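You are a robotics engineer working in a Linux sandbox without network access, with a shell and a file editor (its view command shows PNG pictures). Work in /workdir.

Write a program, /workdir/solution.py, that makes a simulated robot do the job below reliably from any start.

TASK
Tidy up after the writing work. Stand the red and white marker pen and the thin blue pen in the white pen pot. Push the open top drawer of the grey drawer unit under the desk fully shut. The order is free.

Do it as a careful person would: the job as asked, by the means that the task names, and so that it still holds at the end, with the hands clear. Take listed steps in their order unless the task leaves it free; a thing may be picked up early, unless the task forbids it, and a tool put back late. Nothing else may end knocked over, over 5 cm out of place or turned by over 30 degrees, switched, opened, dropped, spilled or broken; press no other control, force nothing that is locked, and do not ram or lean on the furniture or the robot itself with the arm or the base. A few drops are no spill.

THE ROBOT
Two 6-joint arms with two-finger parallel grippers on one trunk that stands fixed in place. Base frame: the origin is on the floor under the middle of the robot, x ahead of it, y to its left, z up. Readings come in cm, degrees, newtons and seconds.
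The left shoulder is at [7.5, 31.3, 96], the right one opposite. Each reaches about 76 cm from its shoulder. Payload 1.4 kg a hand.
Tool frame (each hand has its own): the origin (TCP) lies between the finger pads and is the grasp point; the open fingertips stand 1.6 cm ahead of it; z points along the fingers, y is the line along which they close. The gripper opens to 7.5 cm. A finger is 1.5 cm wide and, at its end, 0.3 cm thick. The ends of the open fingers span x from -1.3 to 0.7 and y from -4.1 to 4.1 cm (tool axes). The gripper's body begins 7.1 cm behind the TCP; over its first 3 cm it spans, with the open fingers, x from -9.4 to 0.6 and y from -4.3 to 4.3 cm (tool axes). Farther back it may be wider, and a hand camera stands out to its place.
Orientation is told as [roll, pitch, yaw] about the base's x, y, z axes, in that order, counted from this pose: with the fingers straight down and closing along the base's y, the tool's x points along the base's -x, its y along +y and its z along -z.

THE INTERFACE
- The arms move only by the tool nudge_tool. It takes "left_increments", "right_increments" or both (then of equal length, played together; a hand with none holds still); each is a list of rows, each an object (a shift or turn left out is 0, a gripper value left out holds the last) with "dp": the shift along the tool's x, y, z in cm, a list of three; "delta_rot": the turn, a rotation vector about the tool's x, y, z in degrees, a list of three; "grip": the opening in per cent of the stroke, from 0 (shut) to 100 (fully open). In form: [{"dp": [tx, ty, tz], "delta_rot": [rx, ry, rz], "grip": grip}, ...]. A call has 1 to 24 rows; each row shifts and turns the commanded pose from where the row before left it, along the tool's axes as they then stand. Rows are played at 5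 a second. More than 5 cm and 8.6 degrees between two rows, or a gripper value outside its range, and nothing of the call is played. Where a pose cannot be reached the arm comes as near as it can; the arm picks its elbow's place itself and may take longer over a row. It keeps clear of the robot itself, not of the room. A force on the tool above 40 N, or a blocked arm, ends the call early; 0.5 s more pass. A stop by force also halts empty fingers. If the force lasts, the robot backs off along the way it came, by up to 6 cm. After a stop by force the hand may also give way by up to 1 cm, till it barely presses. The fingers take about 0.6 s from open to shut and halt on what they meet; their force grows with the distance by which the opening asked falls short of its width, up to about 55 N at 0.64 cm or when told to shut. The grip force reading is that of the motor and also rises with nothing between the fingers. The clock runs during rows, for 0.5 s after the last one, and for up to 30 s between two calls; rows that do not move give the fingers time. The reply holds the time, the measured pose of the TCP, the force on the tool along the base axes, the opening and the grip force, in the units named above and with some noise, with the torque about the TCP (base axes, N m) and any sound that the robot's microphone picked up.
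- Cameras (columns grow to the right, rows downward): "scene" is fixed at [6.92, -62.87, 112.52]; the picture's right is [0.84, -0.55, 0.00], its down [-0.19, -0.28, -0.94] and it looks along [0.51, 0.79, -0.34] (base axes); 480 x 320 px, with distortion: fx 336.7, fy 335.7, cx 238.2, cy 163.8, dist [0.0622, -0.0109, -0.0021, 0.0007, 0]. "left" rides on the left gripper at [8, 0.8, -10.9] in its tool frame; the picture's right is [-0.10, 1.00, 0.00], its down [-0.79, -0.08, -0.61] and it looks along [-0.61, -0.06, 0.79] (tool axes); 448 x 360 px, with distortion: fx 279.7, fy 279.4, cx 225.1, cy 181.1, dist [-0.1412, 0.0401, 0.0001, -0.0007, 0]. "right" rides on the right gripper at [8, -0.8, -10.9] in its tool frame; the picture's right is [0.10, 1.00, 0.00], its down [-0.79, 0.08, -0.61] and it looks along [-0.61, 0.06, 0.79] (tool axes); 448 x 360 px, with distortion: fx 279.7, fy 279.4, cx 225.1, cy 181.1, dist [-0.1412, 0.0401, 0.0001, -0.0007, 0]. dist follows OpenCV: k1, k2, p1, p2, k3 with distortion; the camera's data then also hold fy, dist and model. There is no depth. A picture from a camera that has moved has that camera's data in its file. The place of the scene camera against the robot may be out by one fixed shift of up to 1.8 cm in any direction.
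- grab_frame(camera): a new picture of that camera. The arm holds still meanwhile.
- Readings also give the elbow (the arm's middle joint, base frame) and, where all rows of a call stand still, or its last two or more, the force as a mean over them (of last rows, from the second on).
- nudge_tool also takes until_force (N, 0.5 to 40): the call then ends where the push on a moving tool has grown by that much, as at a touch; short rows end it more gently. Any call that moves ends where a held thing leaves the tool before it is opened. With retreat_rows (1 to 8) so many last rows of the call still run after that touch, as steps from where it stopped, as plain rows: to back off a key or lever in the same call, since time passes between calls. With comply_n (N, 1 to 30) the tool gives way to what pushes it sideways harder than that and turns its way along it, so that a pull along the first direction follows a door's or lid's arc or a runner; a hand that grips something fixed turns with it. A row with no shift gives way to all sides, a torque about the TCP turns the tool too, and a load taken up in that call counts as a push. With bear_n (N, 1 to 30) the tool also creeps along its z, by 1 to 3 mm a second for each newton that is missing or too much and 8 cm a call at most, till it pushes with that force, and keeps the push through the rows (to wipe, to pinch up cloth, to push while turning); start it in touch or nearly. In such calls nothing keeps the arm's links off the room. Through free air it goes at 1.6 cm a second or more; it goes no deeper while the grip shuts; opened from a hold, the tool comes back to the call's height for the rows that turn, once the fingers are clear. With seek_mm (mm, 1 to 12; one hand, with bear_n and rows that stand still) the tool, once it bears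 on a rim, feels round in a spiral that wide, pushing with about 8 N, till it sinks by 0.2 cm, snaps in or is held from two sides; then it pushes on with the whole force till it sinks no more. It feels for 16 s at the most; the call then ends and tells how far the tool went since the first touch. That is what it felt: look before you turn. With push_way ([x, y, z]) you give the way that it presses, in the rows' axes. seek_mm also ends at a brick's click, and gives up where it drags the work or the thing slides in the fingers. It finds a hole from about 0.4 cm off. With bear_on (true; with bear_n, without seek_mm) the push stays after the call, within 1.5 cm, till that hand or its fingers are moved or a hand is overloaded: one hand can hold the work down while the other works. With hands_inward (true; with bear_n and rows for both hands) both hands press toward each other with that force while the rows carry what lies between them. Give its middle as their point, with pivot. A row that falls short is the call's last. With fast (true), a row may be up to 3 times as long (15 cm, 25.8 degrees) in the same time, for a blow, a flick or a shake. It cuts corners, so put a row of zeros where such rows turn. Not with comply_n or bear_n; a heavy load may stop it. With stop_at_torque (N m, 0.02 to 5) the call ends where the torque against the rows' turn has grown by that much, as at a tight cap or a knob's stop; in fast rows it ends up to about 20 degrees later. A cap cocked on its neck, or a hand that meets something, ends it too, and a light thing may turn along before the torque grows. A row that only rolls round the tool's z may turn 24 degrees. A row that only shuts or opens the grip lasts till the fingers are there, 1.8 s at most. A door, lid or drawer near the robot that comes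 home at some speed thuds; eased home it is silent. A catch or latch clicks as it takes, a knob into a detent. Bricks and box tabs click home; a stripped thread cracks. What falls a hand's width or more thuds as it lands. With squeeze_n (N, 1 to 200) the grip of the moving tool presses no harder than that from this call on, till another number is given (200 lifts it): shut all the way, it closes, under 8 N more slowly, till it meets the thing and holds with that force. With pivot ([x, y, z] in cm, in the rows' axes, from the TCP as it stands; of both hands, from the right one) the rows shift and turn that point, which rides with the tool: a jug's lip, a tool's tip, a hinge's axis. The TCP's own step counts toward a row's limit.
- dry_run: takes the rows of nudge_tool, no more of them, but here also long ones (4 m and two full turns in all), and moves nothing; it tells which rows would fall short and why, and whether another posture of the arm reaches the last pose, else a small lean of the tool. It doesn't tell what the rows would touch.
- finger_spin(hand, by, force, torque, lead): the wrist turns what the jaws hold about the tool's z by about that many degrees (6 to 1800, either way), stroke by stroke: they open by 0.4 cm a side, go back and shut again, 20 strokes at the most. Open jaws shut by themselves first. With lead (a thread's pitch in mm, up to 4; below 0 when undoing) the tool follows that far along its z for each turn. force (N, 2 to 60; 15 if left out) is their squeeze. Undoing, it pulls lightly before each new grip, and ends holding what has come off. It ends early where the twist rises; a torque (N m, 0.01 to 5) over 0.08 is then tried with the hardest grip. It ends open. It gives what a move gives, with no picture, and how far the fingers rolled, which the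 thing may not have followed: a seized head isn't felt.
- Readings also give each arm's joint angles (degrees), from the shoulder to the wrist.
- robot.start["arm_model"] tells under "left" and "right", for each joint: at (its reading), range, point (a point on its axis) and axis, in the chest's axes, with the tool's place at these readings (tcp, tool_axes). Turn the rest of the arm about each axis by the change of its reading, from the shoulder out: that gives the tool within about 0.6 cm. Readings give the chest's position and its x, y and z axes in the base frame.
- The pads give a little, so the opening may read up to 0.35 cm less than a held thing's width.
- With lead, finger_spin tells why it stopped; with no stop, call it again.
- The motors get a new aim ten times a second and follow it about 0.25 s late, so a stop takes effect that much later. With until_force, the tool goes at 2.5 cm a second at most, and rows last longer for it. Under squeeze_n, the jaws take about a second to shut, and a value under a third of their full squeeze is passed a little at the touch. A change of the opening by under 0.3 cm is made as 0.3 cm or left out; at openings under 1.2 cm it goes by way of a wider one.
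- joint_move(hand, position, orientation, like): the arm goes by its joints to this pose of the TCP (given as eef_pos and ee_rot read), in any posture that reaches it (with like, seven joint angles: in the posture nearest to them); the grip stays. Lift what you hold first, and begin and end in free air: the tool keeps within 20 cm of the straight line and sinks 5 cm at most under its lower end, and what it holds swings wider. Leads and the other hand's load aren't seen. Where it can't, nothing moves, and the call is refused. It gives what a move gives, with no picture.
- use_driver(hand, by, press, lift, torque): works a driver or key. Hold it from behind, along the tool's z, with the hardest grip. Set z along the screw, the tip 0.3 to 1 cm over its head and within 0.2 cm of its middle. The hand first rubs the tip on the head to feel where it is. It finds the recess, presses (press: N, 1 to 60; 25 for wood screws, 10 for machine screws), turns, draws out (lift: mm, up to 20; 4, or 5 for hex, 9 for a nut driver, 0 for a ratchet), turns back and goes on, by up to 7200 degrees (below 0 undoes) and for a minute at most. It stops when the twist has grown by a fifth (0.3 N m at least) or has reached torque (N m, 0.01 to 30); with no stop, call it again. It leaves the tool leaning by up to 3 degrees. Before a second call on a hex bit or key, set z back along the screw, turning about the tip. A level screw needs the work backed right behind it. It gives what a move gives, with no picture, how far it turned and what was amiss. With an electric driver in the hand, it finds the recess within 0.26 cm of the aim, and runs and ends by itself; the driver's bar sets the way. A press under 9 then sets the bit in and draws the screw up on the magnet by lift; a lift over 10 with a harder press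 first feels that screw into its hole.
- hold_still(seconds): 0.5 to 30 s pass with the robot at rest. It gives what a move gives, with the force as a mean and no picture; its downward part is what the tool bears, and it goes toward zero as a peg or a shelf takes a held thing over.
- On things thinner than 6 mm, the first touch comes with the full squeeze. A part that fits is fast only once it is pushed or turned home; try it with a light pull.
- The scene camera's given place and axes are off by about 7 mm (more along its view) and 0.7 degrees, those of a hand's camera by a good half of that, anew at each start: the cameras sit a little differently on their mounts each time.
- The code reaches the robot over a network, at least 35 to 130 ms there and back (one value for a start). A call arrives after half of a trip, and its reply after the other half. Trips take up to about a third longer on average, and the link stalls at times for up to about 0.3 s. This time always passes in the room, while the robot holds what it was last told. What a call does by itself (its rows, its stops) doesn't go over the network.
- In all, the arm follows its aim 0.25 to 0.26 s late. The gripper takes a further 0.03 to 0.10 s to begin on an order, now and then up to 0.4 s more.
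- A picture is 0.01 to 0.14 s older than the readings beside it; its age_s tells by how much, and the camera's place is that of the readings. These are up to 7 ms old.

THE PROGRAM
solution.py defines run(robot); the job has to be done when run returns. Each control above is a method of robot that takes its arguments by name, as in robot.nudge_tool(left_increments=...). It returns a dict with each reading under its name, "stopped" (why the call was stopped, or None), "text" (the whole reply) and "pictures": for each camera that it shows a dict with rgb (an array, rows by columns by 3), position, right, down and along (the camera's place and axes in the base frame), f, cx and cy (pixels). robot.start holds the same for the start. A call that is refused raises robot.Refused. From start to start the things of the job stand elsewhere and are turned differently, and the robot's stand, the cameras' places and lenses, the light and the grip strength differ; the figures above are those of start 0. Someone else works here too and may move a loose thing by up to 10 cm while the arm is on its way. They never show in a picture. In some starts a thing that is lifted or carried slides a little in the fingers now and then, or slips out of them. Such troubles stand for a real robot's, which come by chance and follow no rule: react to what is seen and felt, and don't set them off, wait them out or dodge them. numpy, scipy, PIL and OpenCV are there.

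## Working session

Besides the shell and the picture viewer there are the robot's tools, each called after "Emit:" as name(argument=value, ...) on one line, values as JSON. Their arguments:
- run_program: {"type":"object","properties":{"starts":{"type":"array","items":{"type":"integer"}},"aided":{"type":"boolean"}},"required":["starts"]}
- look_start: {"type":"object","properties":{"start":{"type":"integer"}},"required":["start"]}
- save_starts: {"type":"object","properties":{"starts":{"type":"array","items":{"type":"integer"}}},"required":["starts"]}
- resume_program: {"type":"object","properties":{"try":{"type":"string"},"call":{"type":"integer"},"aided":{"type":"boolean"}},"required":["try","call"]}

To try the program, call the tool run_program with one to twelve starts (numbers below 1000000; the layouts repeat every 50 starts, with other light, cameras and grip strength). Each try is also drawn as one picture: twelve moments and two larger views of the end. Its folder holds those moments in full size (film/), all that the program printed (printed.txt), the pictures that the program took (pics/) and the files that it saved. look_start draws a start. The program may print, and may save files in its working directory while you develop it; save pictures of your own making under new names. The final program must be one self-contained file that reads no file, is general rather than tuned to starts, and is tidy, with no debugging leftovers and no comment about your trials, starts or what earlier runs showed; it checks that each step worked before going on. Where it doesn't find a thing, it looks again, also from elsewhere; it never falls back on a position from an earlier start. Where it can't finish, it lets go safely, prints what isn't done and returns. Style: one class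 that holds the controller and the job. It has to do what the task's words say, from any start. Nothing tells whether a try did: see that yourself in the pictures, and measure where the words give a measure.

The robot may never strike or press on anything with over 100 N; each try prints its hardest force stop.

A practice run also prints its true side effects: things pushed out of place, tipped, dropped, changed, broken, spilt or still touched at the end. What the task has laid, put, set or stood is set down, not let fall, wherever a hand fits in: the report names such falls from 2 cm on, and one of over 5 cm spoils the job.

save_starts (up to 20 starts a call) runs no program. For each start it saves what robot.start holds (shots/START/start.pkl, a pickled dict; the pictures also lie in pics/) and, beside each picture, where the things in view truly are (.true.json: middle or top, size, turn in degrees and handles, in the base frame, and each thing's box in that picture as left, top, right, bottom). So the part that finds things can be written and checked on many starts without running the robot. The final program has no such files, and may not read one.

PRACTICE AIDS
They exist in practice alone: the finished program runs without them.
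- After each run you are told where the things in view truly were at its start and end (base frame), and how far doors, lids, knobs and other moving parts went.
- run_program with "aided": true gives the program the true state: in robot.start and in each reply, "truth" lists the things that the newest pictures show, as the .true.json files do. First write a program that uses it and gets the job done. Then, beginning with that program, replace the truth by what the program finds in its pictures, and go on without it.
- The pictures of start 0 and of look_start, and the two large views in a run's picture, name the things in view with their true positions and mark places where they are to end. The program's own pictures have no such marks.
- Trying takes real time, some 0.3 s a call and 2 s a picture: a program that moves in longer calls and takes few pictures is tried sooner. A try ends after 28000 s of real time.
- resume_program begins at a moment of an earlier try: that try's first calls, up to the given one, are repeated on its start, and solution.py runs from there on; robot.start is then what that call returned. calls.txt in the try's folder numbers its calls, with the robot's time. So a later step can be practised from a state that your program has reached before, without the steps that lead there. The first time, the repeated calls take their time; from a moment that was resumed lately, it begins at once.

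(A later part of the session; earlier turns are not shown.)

```bash
cd /workdir; cat src/a_head.py src/d_job.py
```

```text
"""Stand the marker and the blue pen in the pen pot and shut the drawer under the desk.

The hands first look the desk over from a few poses. Those pictures calibrate both arms and
give the places of the things. Each pen is then taken near one end, with a grip chosen so that
the same hand can turn it upright over the pot; a pen that lies badly for that is first laid
down in a better place. The free hand watches. Lengths are in cm and angles in degrees.
"""
import contextlib
import itertools
from collections import Counter, defaultdict
from types import SimpleNamespace

import cv2
import numpy as np
from scipy.spatial.transform import Rotation

HANDS = ("left", "right")
OTHER = {"left": "right", "right": "left"}
UP = np.array([0.0, 0.0, 1.0])
TOOL_DOWN = np.diag([-1.0, 1.0, -1.0])

# Arm: joints are (turn, shoulder, elbow, wrist pitch, wrist yaw, roll), all counted right-handed.
UPPER_ARM, FOREARM, WRIST_LINK, SHOULDER_OUT, ELBOW_BEND = 26.4, 25.23, 7.4, 2.0, 13.76
WRIST_TO_TCP = np.array([4.42, 0.0, 16.62])
JOINT_LOW = np.array([-100.0, -40.0, 28.0, -84.0, -68.0, -113.0])
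JOINT_HIGH = np.array([100.0, 113.0, 150.0, 84.0, 68.0, 113.0])
MIRROR = {"left": np.array([-1, 1, 1, 1, -1, -1]), "right": np.ones(6)}
STROKE = 7.5
FINGERTIP = np.array([-0.15, 0.0, 1.6])
TIP_SPHERES, FINGER_SPHERES = 6, 16
ZOOM, BORDER = 1.5, 30
ROBOT_BOXES = (((-10, -45, 82), (16.5, 45, 89.5)), ((-20, -16, 0), (10, 16, 130)))

# Poses of the right arm that look down at the drawer and over the desk; the left arm mirrors them.
DRAWER_VIEW = (30, 0, 100, 80, 0, 30)
DESK_VIEWS = ((48, 31, 73, 77, -39, 59), (22, 16, 69, 68, 7, 79), (27, 49, 40, 71, 22, -16),
              (18, -7, 106, 51, 26, 10), (44, -5, 91, 61, -24, -11))
REST = (0, 0, 100, 60, 0, 0)

# The things. Along its axis a pen has stretches that are tinted, plain (without its tint), pale
# against the dark desk, dark against the white pot, or void (beyond its ends).
WHITE, BRIGHTNESS, DARKNESS, REDNESS, BLUENESS = range(5)
PENS = {
    "marker": SimpleNamespace(
        half=6.75, radius=0.92, grip_in=2.2, bank=27, tint=REDNESS, patch=4.4,
        tinted=(-6.75, -6.5, -6.2, 2.4, 3.0, 3.7, 4.4, 5.1, 5.7, 6.3, 6.75), plain=(-7.7, -5.2, -3, 0, 1.0, 1.6, 7.6, 8.2),
        pale=(-5.5, -4.5, -3.3, -2.1, -0.9, 0.3, 1.5), dark=(), void=(-9.5, -8.5, 8.5, 9.5)),
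    "blue pen": SimpleNamespace(
        half=7.1, radius=0.5, grip_in=2.9, bank=20, tint=BLUENESS, patch=-2.3,
        tinted=(-6.1, -5.6, -5.0, -4.1, -3.2, -2.3, -0.7, 0.2, 0.9, 1.4), plain=(-8.5, -7.7, -7.1, 2.3, 3, 4),
        pale=(2.5, 3.3, 4.1, 4.9, 5.5, 6.0, 6.4), dark=(1.2, 2.2, 3, 3.8, 4.6),
        void=(-11, -10.6, -10.1, -9.5, -8.7, -7.9)),
}
POT_RADIUS, POT_INSIDE, POT_HEIGHT, POT_FLOOR = 4.0, 3.65, 9.8, 0.4
FRONT_HALF_WIDTH, FRONT_HEIGHT, FRONT_THICKNESS, BOX_HALF_WIDTH = 21.0, 13.0, 1.8, 17.5
HANDLE_HALF_WIDTH, HANDLE_DEPTH, DRAWER_TRAVEL = 8.5, 4.0, 28.0
DESK_HEIGHT_GUESS, DESK_THICKNESS, CLEAR_DEPTH, CLUTTER_HEIGHT = 76.0, 5.5, 31.0, 25.0

# A hold is (side of the hand on which the pen's free end lies, tilt of the fingers toward that end).
HOLDS = ((1, -10), (1, 0), (1, 10), (1, 20), (1, 30), (-1, 10), (-1, 25), (-1, 35), (-1, 40), (-1, 45))
HOVER, OPENING, RAKE, SQUEEZE, PUSH = 11.5, 2.8, 9.0, 25, 15
RELAY_COST, RAKE_COST, PEN_FIT, MOST_TRIES = 6.0, 5.5, 0.55, 10


class DeskTidier:
    """The controller of both arms, and the job."""

    def __init__(self, robot):
        self.robot = robot
        self.reading = robot.start
        self.random = np.random.default_rng(0)
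        self.base = {hand: np.array(robot.start["arm_model"][hand]["point"][0][:2]
                                    + [robot.start["chest position"][2]]) for hand in HANDS}
        self.joint_error = {hand: np.zeros(6) for hand in HANDS}
        self.mount_error = {hand: np.zeros(6) for hand in HANDS}
        self.mount = {hand: self.mount_of(hand, robot.start["pictures"][hand]) for hand in HANDS}
        self.command = {hand: self.read_pose(hand) for hand in HANDS}
        self.aim = {hand: self.joints(hand) for hand in HANDS}
        self.trim = {hand: np.zeros(6) for hand in HANDS}
        self.desk = DESK_HEIGHT_GUESS
        self.edge = None
        self.pot = None
        self.drawer = None
        self.drawer_home = None
        self.lying = {}
        self.standing = {}
        self.held = None
        self.drawer_shut = False
        self.tries = Counter()
        self.relays = Counter()
        self.failed = defaultdict(list)

    # ------------------------------------------------------------------ geometry

    @staticmethod
    def unit(vectors):
        return vectors / np.maximum(np.linalg.norm(vectors, axis=-1, keepdims=True), 1e-9)

    @staticmethod
    def turn(vectors):
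        """Rotation matrices of rotation vectors in degrees."""
        return Rotation.from_rotvec(vectors, degrees=True).as_matrix()

    @staticmethod
    def level(azimuth):
        """Level unit vectors with these azimuths."""
        angle = np.radians(azimuth)
        return np.stack([np.cos(angle), np.sin(angle), np.zeros_like(angle)], -1)

    @staticmethod
    def grid(*axes):
        """All combinations of the axes' values, one flat array for each axis."""
        return [values.ravel() for values in np.meshgrid(*axes, indexing="ij")]

    @staticmethod
    def segment_distance(points, start, end):
        span = end - start
        share = ((points - start) * span).sum(-1) / (span * span).sum(-1)
        return np.linalg.norm(points - start - np.clip(share, 0, 1)[..., None] * span, axis=-1)

    @staticmethod
    def box_distance(points, low, high):
        beyond = np.maximum(np.subtract(low, points), np.subtract(points, high))
        return np.linalg.norm(np.maximum(beyond, 0), axis=-1) + np.minimum(beyond.max(-1), 0)

    def chain(self, hand, joints):
        """The arm's shoulder, elbow, wrist and tool for arrays of joint angles."""
        turn, shoulder, elbow, pitch, yaw, roll = np.moveaxis(np.asarray(joints, float), -1, 0)
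        out, side = self.level(turn), self.level(turn + 90)

        def leaning(angle):
            angle = np.radians(angle)[..., None]
            return out * np.sin(angle) + UP * np.cos(angle)

        arm = SimpleNamespace(shoulder=self.base[hand] + SHOULDER_OUT * out)
        arm.elbow = arm.shoulder + UPPER_ARM * leaning(shoulder)
        arm.bend = arm.elbow + FOREARM * leaning(shoulder + elbow - ELBOW_BEND)
        link, arm.under = leaning(shoulder + elbow + pitch), leaning(shoulder + elbow + pitch + 90)
        arm.wrist = arm.bend + WRIST_LINK * link
        yaw, roll = np.radians(yaw)[..., None], np.radians(roll)[..., None]
        z = link * np.cos(yaw) + side * np.sin(yaw)
        x = arm.under * np.cos(roll) + np.cross(z, arm.under) * np.sin(roll)
        arm.axes = np.stack([x, np.cross(z, x), z], -1)
        arm.tcp = arm.wrist + arm.axes @ WRIST_TO_TCP
        return arm

    def forward(self, hand, joints):
        arm = self.chain(hand, joints)
        return arm.tcp, arm.axes

    def inverse(self, hand, tcp, axes):
        """Joint angles for tool poses; out of reach, the elbow comes out straight."""
        wrist = tcp - axes @ WRIST_TO_TCP - self.base[hand]
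        turn = np.degrees(np.arctan2(wrist[..., 1], wrist[..., 0]))
        out, side, z = self.level(turn), self.level(turn + 90), axes[..., 2]
        yaw = np.arcsin(np.clip((z * side).sum(-1), -1, 1))
        lean = np.arctan2((z * out).sum(-1), z[..., 2]) % (2 * np.pi)
        ahead = np.hypot(wrist[..., 0], wrist[..., 1]) - SHOULDER_OUT - WRIST_LINK * np.sin(lean)
        above = wrist[..., 2] - WRIST_LINK * np.cos(lean)
        fold = np.arccos(np.clip((ahead ** 2 + above ** 2 - UPPER_ARM ** 2 - FOREARM ** 2)
                                 / (2 * UPPER_ARM * FOREARM), -1, 1))
        shoulder = np.arctan2(ahead, above) - np.arctan2(FOREARM * np.sin(fold),
                                                         UPPER_ARM + FOREARM * np.cos(fold))
        elbow = fold + np.radians(ELBOW_BEND)
        under = out * np.cos(lean)[..., None] - UP * np.sin(lean)[..., None]
        roll = np.arctan2((np.cross(under, axes[..., 0]) * z).sum(-1), (under * axes[..., 0]).sum(-1))
        return np.degrees(np.stack([np.radians(turn), shoulder, elbow, lean - shoulder - elbow, yaw, roll], -1))

    def joint_margin(self, hand, joints):
        """Degrees that true joint angles keep from the ends of their working range."""
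        motors = joints - self.joint_error[hand]
        return np.minimum(motors - JOINT_LOW, JOINT_HIGH - motors).min(-1)

    def read_pose(self, hand):
        turned = Rotation.from_euler("xyz", self.reading[f"{hand}_ee_rot"], degrees=True).as_matrix()
        return np.array(self.reading[f"{hand}_eef_pos"], float), turned @ TOOL_DOWN

    def joints(self, hand):
        """The true joint angles as the arm stands."""
        return self.inverse(hand, *self.read_pose(hand)) + self.joint_error[hand]

    def pose(self, hand):
        """The true pose of the tool as it stands."""
        return self.forward(hand, self.joints(hand))

    def gap(self, hand):
        return self.reading[f"{hand}_finger_gap"]

    def spheres(self, hand, joints, gap):
        """Spheres that cover the arm, as (centres, radii). The first four are the fingertips."""
        finger = [(0.3, 0.15, 1.3, 0.3), (-0.6, 0.15, 1.3, 0.3), (0.0, 0.3, -0.3, 0.6), (-1.5, 0.3, -0.5, 0.5),
                  (-0.3, 0.7, -2.5, 0.9), (-3.0, 0.5, -2.7, 0.6), (-0.8, 1.3, -5.0, 1.4), (-4.6, 1.0, -5.3, 1.0),
                  (-0.5, 2.3, -7.4, 1.2), (-4.4, 2.3, -7.4, 1.2), (-8.4, 2.3, -7.6, 1.2)]
        parts = [(x, side * (gap / 2 + y), z, radius) for x, y, z, radius in finger for side in (1, -1)]
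        parts += [(x, y, -8.6, 1.7) for x in (-1.0, -4.4, -7.9) for y in (-2.9, 0.0, 2.9)]
        aside = 0.8 if hand == "left" else -0.8
        parts += [(-4.4, 0, -12, 3.6), (-4.4, 0, -16.6, 3.8), (2, 0, -12.8, 0.9), (5, aside, -12.4, 0.9),
                  (8.8, aside, -11.9, 1.8)]
        parts = np.array(parts)
        arm = self.chain(hand, joints)
        links = [(arm.wrist - 4 * arm.under, 4.0), (arm.bend, 4.5), (arm.elbow, 5.5)]
        links += [(arm.bend + share * (arm.elbow - arm.bend), 4.0) for share in (0.2, 0.4, 0.6, 0.8)]
        centres = np.concatenate([arm.tcp[..., None, :] + parts[:, :3] @ np.swapaxes(arm.axes, -1, -2),
                                  np.stack([centre for centre, _ in links], -2)], -2)
        return centres, np.concatenate([parts[:, 3], [radius for _, radius in links]])


    # ------------------------------------------------------------------ moving

    def send(self, hand, rows, **options):
        """Play rows on one arm. Returns why they were cut short, or None."""
        for first in range(0, len(rows), 24):
            self.reading = self.robot.nudge_tool(**{f"{hand}_increments": rows[first:first + 24]}, **options)
            reason = self.reading["stopped"] or ("a pose was out of reach" if "short" in self.reading["text"] else None)
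            if reason:
                self.command[hand], self.aim[hand], self.trim[hand] = self.read_pose(hand), self.joints(hand), np.zeros(6)
                return reason
        return None

    def follow(self, hand, waypoints, pace=1.0, grip=None, **options):
        """Move through true joint angles. Returns why the move was cut short, or None."""
        corners = np.vstack([self.inverse(hand, *self.command[hand]),
                             np.atleast_2d(waypoints) - self.joint_error[hand] + self.trim[hand]])
        corners[1:] = np.clip(corners[1:], JOINT_LOW - 3, JOINT_HIGH + 3)
        shares = np.linspace(0, 1, 40, endpoint=False)[:, None]
        joints = np.vstack([start + shares * (end - start) for start, end in zip(corners, corners[1:])] + [corners[-1]])

        def steps(tcp, axes):
            return (np.einsum("nji,nj->ni", axes[:-1], np.diff(tcp, axis=0)),
                    Rotation.from_matrix(np.swapaxes(axes[:-1], 1, 2) @ axes[1:]).as_rotvec(degrees=True))

        shifts, turns = steps(*self.forward(hand, joints))
        effort = np.max([np.linalg.norm(shifts, axis=1) / 4, np.linalg.norm(turns, axis=1) / 7,
                         np.abs(np.diff(joints, axis=0)).max(1) / 5], 0) / pace + 1e-6
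        effort = np.concatenate([[0], np.cumsum(effort)])
        marks = np.linspace(0, effort[-1], int(effort[-1]) + 2)
        tcp, axes = self.forward(hand, np.column_stack([np.interp(marks, effort, column) for column in joints.T]))
        tcp[0], axes[0] = self.command[hand]
        rows = [{"dp": shift.tolist(), "delta_rot": turn.tolist()} for shift, turn in zip(*steps(tcp, axes))]
        if grip is not None:
            rows[0]["grip"] = 100 * grip / STROKE
        self.command[hand], self.aim[hand] = (tcp[-1], axes[-1]), np.atleast_2d(waypoints)[-1]
        return self.send(hand, rows, **options)

    def move(self, hand, waypoints, pace=1.0, grip=None):
        """Move through true joint angles; a stop or a lost pen ends the present step."""
        reason = self.follow(hand, waypoints, pace, grip)
        if self.held and self.gap(self.held.hand) < PENS[self.held.name].radius:
            name, self.held = self.held.name, None
            raise RuntimeError(f"the {name} has left the fingers")
        if reason:
            raise RuntimeError(f"the {hand} arm was stopped: {reason}")

    def glide(self, hand, tcp, axes=None, pace=0.4):
        """Move the tool along a straight line."""
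        start, start_axes = self.forward(hand, self.aim[hand])
        shares = np.linspace(0, 1, 7)[1:, None]
        turn = Rotation.from_matrix(start_axes.T @ (start_axes if axes is None else axes)).as_rotvec(degrees=True)
        self.move(hand, self.inverse(hand, start + shares * (tcp - start), start_axes @ self.turn(shares * turn)), pace)

    def travel(self, hand, goal, grip=None):
        """Go to a posture by a clear way."""
        if np.abs(goal - self.joints(hand)).max() < 0.5 and (grip is None or abs(grip - self.gap(hand)) < 0.3):
            return
        waypoints = self.plan_path(hand, goal)
        if waypoints is None:
            raise RuntimeError(f"the {hand} arm finds no clear way")
        self.trim[hand] = np.zeros(6)
        self.move(hand, waypoints, 0.7 if self.held and self.held.hand == hand else 1.0, grip)

    def settle(self, hand):
        """Make up for the distance by which the soft joints have stopped short of their aim."""
        for _ in range(3):
            missing = np.linalg.norm(self.forward(hand, self.aim[hand])[0] - self.pose(hand)[0])
            if missing < 0.3 or self.joint_margin(hand, self.aim[hand]) < -3:
                return
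            self.trim[hand] = np.clip(self.trim[hand] + 0.9 * (self.aim[hand] - self.joints(hand)), -4, 4)
            self.move(hand, self.aim[hand], 0.3)

    def touch_down(self, hand, tcp, depth):
        """Lower the tool to a place and on, by depth at most, until it stalls. Returns how far above it ends."""
< truncated lines 282-290 >
...  def rise(self, hand, height):
        """Lift the tool straight up; at the end of the arm's reach it also draws back toward the shoulder."""
        tcp, axes = self.forward(hand, self.aim[hand])
        slants = UP + np.linspace(0, 1, 6)[:, None] * self.unit((self.base[hand] - tcp) * (1, 1, 0))
        joints = self.inverse(hand, tcp + np.linspace(0, height, 7)[1:, None, None] * slants, axes)
        within = self.joint_margin(hand, joints) > -2
        way = joints[np.arange(len(joints)), within.argmax(1)][:np.cumprod(within.any(1)).sum()]
        if len(way):
            self.move(hand, way, 0.4)

    def set_fingers(self, hand, *gaps, **options):
        self.send(hand, [{"grip": 100 * min(gap / STROKE, 1)} for gap in gaps], **options)

    def posture(self, hand, angles, scatter=0):
        """A posture of the right arm as true joint angles of either arm, varied by the scatter."""
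        angles = angles + self.random.uniform(-scatter, scatter, 6) * (1, 0.3, 0.3, 0.3, 2, 3)
        return angles * MIRROR[hand] + self.joint_error[hand]

    def rest(self, hand):
        self.travel(hand, self.posture(hand, REST))

    def watch(self, hand, targets, steepness, busy=(), across=None):
        """Bring a hand's camera to where it sees the targets, if it can."""
        busy = busy if len(busy) else [self.joints(OTHER[hand])]
        for posture in self.plan_view(hand, np.array(targets), steepness, busy, across):
            if self.plan_path(hand, posture) is not None:
                self.travel(hand, posture, grip=0)
                return
        self.rest(hand)

    # ------------------------------------------------------------------ looking about

    def survey(self):
        """Look the desk over with both hands, calibrate the arms and find the things."""
        views = []
        for scatter in (0, 4):
            for hand in reversed(HANDS):
                for posture in (DRAWER_VIEW, *DESK_VIEWS):
                    self.move(hand, self.posture(hand, posture, scatter), grip=0)
                    views.append(self.look(hand))
                self.move(hand, self.posture(hand, REST))
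            meeting = self.calibrate(views)
            pot = self.find_pot(views, 1.0)
            if pot:
                self.pot, self.desk = pot.place, pot.place[2]
            drawer = self.find_drawer(views[::len(DESK_VIEWS) + 1])
            if meeting > 200 and pot and drawer:
                break
        self.aim = {hand: self.joints(hand) for hand in HANDS}
        self.edge = self.find_edge(views)
        if drawer:
            self.drawer, self.drawer_home = drawer.place, drawer.place[0] + DRAWER_TRAVEL
        self.find_pens(views)

    def find_pens(self, views):
        """Search the views for the pens whose places are not known."""
        for name in self.missing():
            found = self.find_lying(views, name)
            if found:
                self.lying[name] = found.place

    def missing(self):
        return [name for name in PENS if name not in self.pen_axes() and not (self.held and self.held.name == name)]

    def free_hands(self):
        return [hand for hand in HANDS if not (self.held and self.held.hand == hand)]

    def inspect_pot(self):
        """Look into the pot from above and note which pens stand in it."""
        views = []
        for hand in self.free_hands():
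            self.watch(hand, [self.pot + 2 * UP, self.pot + (POT_HEIGHT + 4) * UP], 58)
            views.append(self.look(hand))
        self.track_pot(views)
        self.standing = {}
        self.find_pens(views)
        for name in self.missing() if self.pot is not None else ():
            found = self.find_standing(views, name)
            if found:
                self.standing[name] = tuple(rows[0] for rows in self.standing_axes(name, found.place[None]))

    def search(self):
        """Look from pose after pose for whatever has gone from its place, and at last into the pot."""
        views = []
        for hand in self.free_hands():
            self.rest(hand)
        for hand in self.free_hands():
            for angles in DESK_VIEWS[::-1]:
                posture = self.posture(hand, angles, 3 * (self.tries["search"] > 1))
                if self.plan_path(hand, posture) is not None:
                    self.travel(hand, posture, grip=0)
                    views.append(self.look(hand))
            self.rest(hand)
            if self.pot is None and views:
                found = self.find_pot(views)
                self.pot = found and found.place
            self.find_pens(views)
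            if self.pot is not None and not self.missing():
                return
        if self.pot is not None:
            self.inspect_pot()

    # ------------------------------------------------------------------ the job

    def shut_drawer(self):
        """Push the drawer's face with shut fingers until it goes no farther, and see that it has gone in."""
        plan = self.plan_push()
        if plan is None:
            raise RuntimeError("the drawer is out of reach")
        hand, postures = plan
        stations = self.forward(hand, postures)[0][:, 0]
        self.travel(hand, postures[0], grip=0)
        self.settle(hand)
        reached, stalls = self.pose(hand)[0][0], 0
        for _ in range(10):
            stopped = self.follow(hand, postures[stations > min(reached + 1, stations[-2])], 0.25,
                                  until_force=PUSH + 5 * stalls)
            stalls = stalls + 1 if self.pose(hand)[0][0] < reached + 0.4 else 0
            reached = max(reached, self.pose(hand)[0][0])
            if stalls == 2:
                break
        tcp, axes = self.pose(hand)
        self.drawer[0] = (tcp + axes @ FINGERTIP)[0]
        self.move(hand, postures[stations <= max(reached - 2, stations[0])][::-1][:6], 0.6)
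        self.travel(hand, self.posture(hand, DRAWER_VIEW))
        still_open = self.find_drawer([self.look(hand)])
        if still_open and np.abs(still_open.place - self.drawer)[1:].max() < 3 and still_open.place[0] < self.edge:
            self.drawer = still_open.place
        self.drawer_shut = stalls == 2 and (stopped or reached < stations[-1] - 1) and self.drawer[0] > self.edge
        self.rest(hand)

    def rake_in(self, name, hand, way, axes):
        """Set the shut fingertips down behind a pen and draw it nearer."""
        busy = self.inverse(hand, way, axes)
        self.watch(OTHER[hand], [self.lying[name][:3], self.pot + POT_HEIGHT * UP], 45, busy)
        self.travel(hand, busy[0], grip=0)
        self.settle(hand)
        del self.lying[name]
        self.touch_down(hand, way[1], 1.8)
        self.glide(hand, self.forward(hand, self.aim[hand])[0] + way[2] - way[1] + 0.4 * UP, pace=0.15)
        self.rise(hand, HOVER)

    def pick_up(self, name):
        """Hover over a lying pen, look again, and take it if it still lies as planned."""
        hand, grip, awkward = self.plan_grip(name)
        rake = awkward > RAKE_COST and self.tries["rake", name] < 3 and self.plan_rake(name)
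        if rake:
            self.tries["rake", name] += 1
            self.rake_in(name, *rake)
            return
        if not np.isfinite(awkward):
            raise RuntimeError(f"the {name} is out of reach")
        planned, pot, width = self.lying[name], self.pot, 2 * PENS[name].radius
        way, axes = (rows[0] for rows in self.grip_poses(name, planned, grip[None]))
        busy = self.inverse(hand, way[[-1, 0]], axes)
        self.watch(OTHER[hand], [pot, pot + POT_HEIGHT * UP], 45, busy)
        self.travel(hand, busy[0], grip=width + OPENING + abs(grip[4]) / 30)

        views = [self.look(hand), self.look(OTHER[hand])]
        self.track_pot(views)
        self.track_lying(views, name)
        if self.pot is None or name not in self.lying:
            return
        place = self.lying[name]
        if (max(np.linalg.norm(place[:2] - planned[:2]), np.linalg.norm(self.pot - pot)) > 2.5
                or np.cos(np.radians(place[3] - planned[3])) < 0.97
                or not np.isfinite(self.rate_grips(hand, name, place, grip[None])[0])):
            return
        way, axes = (rows[0] for rows in self.grip_poses(name, place, grip[None]))
        self.glide(hand, way[2], axes)
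        self.glide(hand, way[1])
        self.settle(hand)
        self.failed[hand, name].append(grip)
        if self.touch_down(hand, way[0], 2.4) > 1.5 + OPENING / 2 * abs(axes[2, 1]):
            raise RuntimeError(f"the fingers met something over the {name}")
        self.set_fingers(hand, width + 1.0, width + 1.0)
        if abs(grip[3]) > 10:
            self.set_fingers(hand, width + 0.4, width + 0.4)
            self.glide(hand, self.forward(hand, self.aim[hand])[0] - 0.9 * UP, pace=0.15)
        self.set_fingers(hand, 0, 0, squeeze_n=SQUEEZE)
        del self.lying[name]
        if not width - 0.5 < self.gap(hand) < width + 0.7:
            self.set_fingers(hand, width + OPENING, width + OPENING)
            raise RuntimeError(f"the fingers missed the {name}")
        self.held = self.hold_of(hand, name, *grip[:3])
        self.rise(hand, 7)
        self.failed[hand, name].pop()

    def let_go(self):
        """Open the fingers a little and draw them up from the pen."""
        hand, width = self.held.hand, 2 * PENS[self.held.name].radius
        self.held = None
        self.set_fingers(hand, *(width + np.array([0.4, 0.9, 1.5, 1.5, 1.5])))
        self.rise(hand, HOVER)

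    def lay_down(self, relay):
        """Lay the held pen on the desk."""
        hand, name = self.held.hand, self.held.name
        way, axes = (rows[0] for rows in self.grip_poses(name, relay.place, relay.grip[None]))
        busy = self.inverse(hand, way[[-1, 2, 0]], axes)
        self.watch(OTHER[hand], [relay.place[:3]], 50, busy)
        self.travel(hand, busy[1])
        self.settle(hand)
        self.touch_down(hand, way[0], 2.4)
        self.let_go()
        self.lying[name] = relay.place
        self.relays[name] += 1
        self.failed["pot", name].clear()

    def stand_in_pot(self, plan):
        """Bring the held pen over the pot, correct by what the other hand sees, lower it to the floor and let go."""
        held = self.held
        hand, other, failed = held.hand, OTHER[held.hand], self.failed["pot", held.name]
        for _ in range(5):
            targets = [self.pot, self.pot + (POT_HEIGHT + 3) * UP, plan.tcp[0]]
            self.watch(other, targets, 35, plan.joints, plan.axes[:, 1])
            self.travel(hand, plan.joints[0])
            self.settle(hand)
            view = self.look(other)
            self.track_pot([view])
            self.measure_held(view)
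            if self.pot is None:
                return
            plan = self.plan_insertion(held, self.plan_entries(held.name), self.joints(hand))
            if not np.isfinite(plan.cost):
                return
            tcp, axes = self.pose(hand)
            if np.linalg.norm(plan.tcp[0] - tcp) < 2 and np.trace(plan.axes.T @ axes) > 2.9:
                break
        else:
            failed.append(plan.tcp[1])
            raise RuntimeError(f"the {held.name} does not come to rest over the pot")
        self.glide(hand, plan.tcp[0], plan.axes)
        self.glide(hand, plan.tcp[0] - 1.2 * UP)
        self.settle(hand)
        self.glide(hand, plan.tcp[1], pace=0.2)
        if self.pose(hand)[0][2] - plan.tcp[1][2] < 1.8:
            above = self.touch_down(hand, plan.tcp[2], 0.6 if plan.short else 1.8) + plan.short
            pot = self.pot
            self.track_pot([self.look(other)])
            if self.pot is not None and np.linalg.norm(self.pot - pot) < 2 and above < (2.2, 3.8)[len(failed) > 1]:
                self.let_go()
                self.rest(hand)
                self.inspect_pot()
                return
        failed.append(plan.tcp[1])
        self.glide(hand, plan.tcp[1])
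        self.glide(hand, plan.tcp[0])
        raise RuntimeError(f"the {held.name} did not go down into the pot")

    def deliver(self):
        """Stand the held pen in the pot, or lay it down for a better grip."""
        plan = self.plan_insertion(self.held, self.plan_entries(self.held.name))
        if plan.cost > RELAY_COST * (1 + self.relays[self.held.name]):
            relay = self.plan_relay()
            if relay and (relay.cost + 1 < plan.cost or not np.isfinite(plan.cost)):
                self.lay_down(relay)
                return
        if not np.isfinite(plan.cost):
            raise RuntimeError(f"the {self.held.name} cannot be brought to the pot")
        self.stand_in_pot(plan)

    def back_off(self):
        """Lift whatever hand is low over the desk."""
        for hand in HANDS:
            if self.desk - 2 < self.pose(hand)[0][2] < self.desk + HOVER + (4 if self.held else 0):
                self.rise(hand, 8)

    def next_step(self):
        """Do whatever is next. Returns True when nothing is left that could be done."""
        waiting = [name for name in PENS if name in self.lying and self.tries[name] < MOST_TRIES]
        lost = self.pot is None or (self.missing() and not self.held)
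        if not self.drawer_shut and self.drawer is not None and self.tries["drawer"] < 3:
            self.tries["drawer"] += 1
            self.shut_drawer()
        elif lost and self.tries["search"] < (1 if waiting and self.pot is not None else 2):
            self.tries["search"] += 1
            self.search()
        elif self.pot is not None and self.held:
            self.deliver()
        elif self.pot is not None and waiting:
            name = min(waiting, key=lambda name: self.tries[name] // 4)
            self.tries[name] += 1
            self.tries["search"] = 0
            self.pick_up(name)
        else:
            return True
        return False

    def put_away(self):
        """Lay down a pen that is still held, and bring the hands clear."""
        relay = self.held and self.plan_relay()
        if relay:
            self.lay_down(relay)
        for hand in HANDS:
            self.rest(hand)
        return True

    def persist(self, step, times):
        """Repeat a step, backing off after each setback, until it returns True."""
        for _ in range(times):
            try:
                if step():
                    return
            except (RuntimeError, self.robot.Refused) as setback:
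                print(f"Setback: {setback}.")
                with contextlib.suppress(RuntimeError, self.robot.Refused):
                    self.back_off()

    def run(self):
        self.survey()
        self.persist(self.next_step, 40)
        self.persist(self.put_away, 3)
        undone = [f"the {name} is not seen in the pot" for name in PENS if name not in self.standing]
        undone += [] if self.drawer_shut else ["the drawer is not known to be shut"]
        print(f"Not done: {'; '.join(undone)}." if undone else "Done: both pens stand in the pot, the drawer is shut.")


def run(robot):
    DeskTidier(robot).run()
```

Emit:
resume_program(try="009_start32", call=49, aided=true)

```text
start 32: the program ran to its end; ended at 117 s after 3 calls; force stops 0; side effects: none; picture: runs/010_start32/film.png
truly, at the start (base frame, cm): marker pen middle [54.6, 23.1, 76.9], turned 91.0 degrees; pen pot middle [63.9, 3.1, 80.9], turned 141.0 degrees; pen middle [70.5, -11.9, 76.5], turned 116.0 degrees; top drawer unit drawer middle [56.3, -6.0, 50.3], slid to 28.0 (shut 0.0, open 45.5); bench video light middle [41.0, -69.6, 99.7], turned -36.0 degrees; memory stick cap middle [78.9, 15.3, 76.5], turned -85.0 degrees
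truly, at the end (base frame, cm): marker pen middle [54.4, 28.8, 76.9], turned 91.0 degrees; pen pot middle [63.9, 3.1, 80.9], turned 141.0 degrees; pen middle [70.5, -11.9, 76.5], turned 116.0 degrees; top drawer unit drawer middle [84.3, -6.0, 50.3], slid to -0.0 (shut 0.0, open 45.5); memory stick cap middle [78.9, 15.3, 76.5], turned -85.0 degrees; mug middle [83.0, 0.0, 80.7], turned -70.0 degrees; memory stick cap middle [78.9, 10.8, 76.5], turned -85.0 degrees; memory stick middle [81.2, 15.5, 76.5], turned -85.0 degrees; memory stick middle [81.2, 11.0, 76.5], turned -85.0 degrees; lid middle [86.0, -27.0, 97.0], turned -90.0 degrees; cd case middle [87.0, 27.0, 76.5], turned -91.0 degrees; water bottle middle [86.0, -27.0, 86.6], turned -90.0 degrees; music disc middle [87.5, 27.0, 76.5], turned -91.0 degrees; cd case lid middle [87.7, 27.0, 76.9], turned to -0.0 degrees (shut 0.0, open 175.0); cd case middle [83.5, 48.0, 76.5], turned -87.0 degrees; cd case lid middle [84.2, 48.0, 76.9], turned to -0.0 degrees (shut 0.0, open 175.0)
truly, parts that move: top drawer unit drawer slides from 0 (shut) to 455 (open) mm: 280 at the start, -0 to 280 on the way, -0 at the end; middle drawer unit drawer slides from 0 (shut) to 455 (open) mm: 0 at the start, 0 to 0 on the way, 0 at the end; cd case lid turns from 0 (shut) to 175 (open) degrees: -0 at the start, -0 to -0 on the way, -0 at the end; cd case lid turns from 0 (shut) to 175 (open) degrees: -0 at the start, -0 to -0 on the way, -0 at the end; cd case lid turns from 0 (shut) to 175 (open) degrees: -0 at the start, -0 to -0 on the way, -0 at the end
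[('marker pen', [54.4, 28.8, 76.9])] [55.18, 18.53, 77.76] 4.69
114.9 [64.14, -3.45, 97.02] [-60.5, -17.9, 119.7] [25.0, 38.9, 0.0, 80.6, -0.8, 77.2, -76.6]
115.8 [64.15, -3.5, 97.05] [-60.5, -17.9, 119.6] [24.9, 38.8, 0.0, 80.6, -0.8, 77.2, -76.6] None clock: 115.8
left_eef_pos: [55.18, 18.53, 77.77]
left_ee_rot: [5.4, -9.4, -97.3]
left_contact_force: [0.2, -0.3, 5.1]
left_torque: [-0.03, 0.2, -0.03]
left_finger_gap: 4.69
left_gripper_force: 0.3
lef
116.8 [63.83, -3.58, 96.82] [-60.1, -17.9, 119.5]
```

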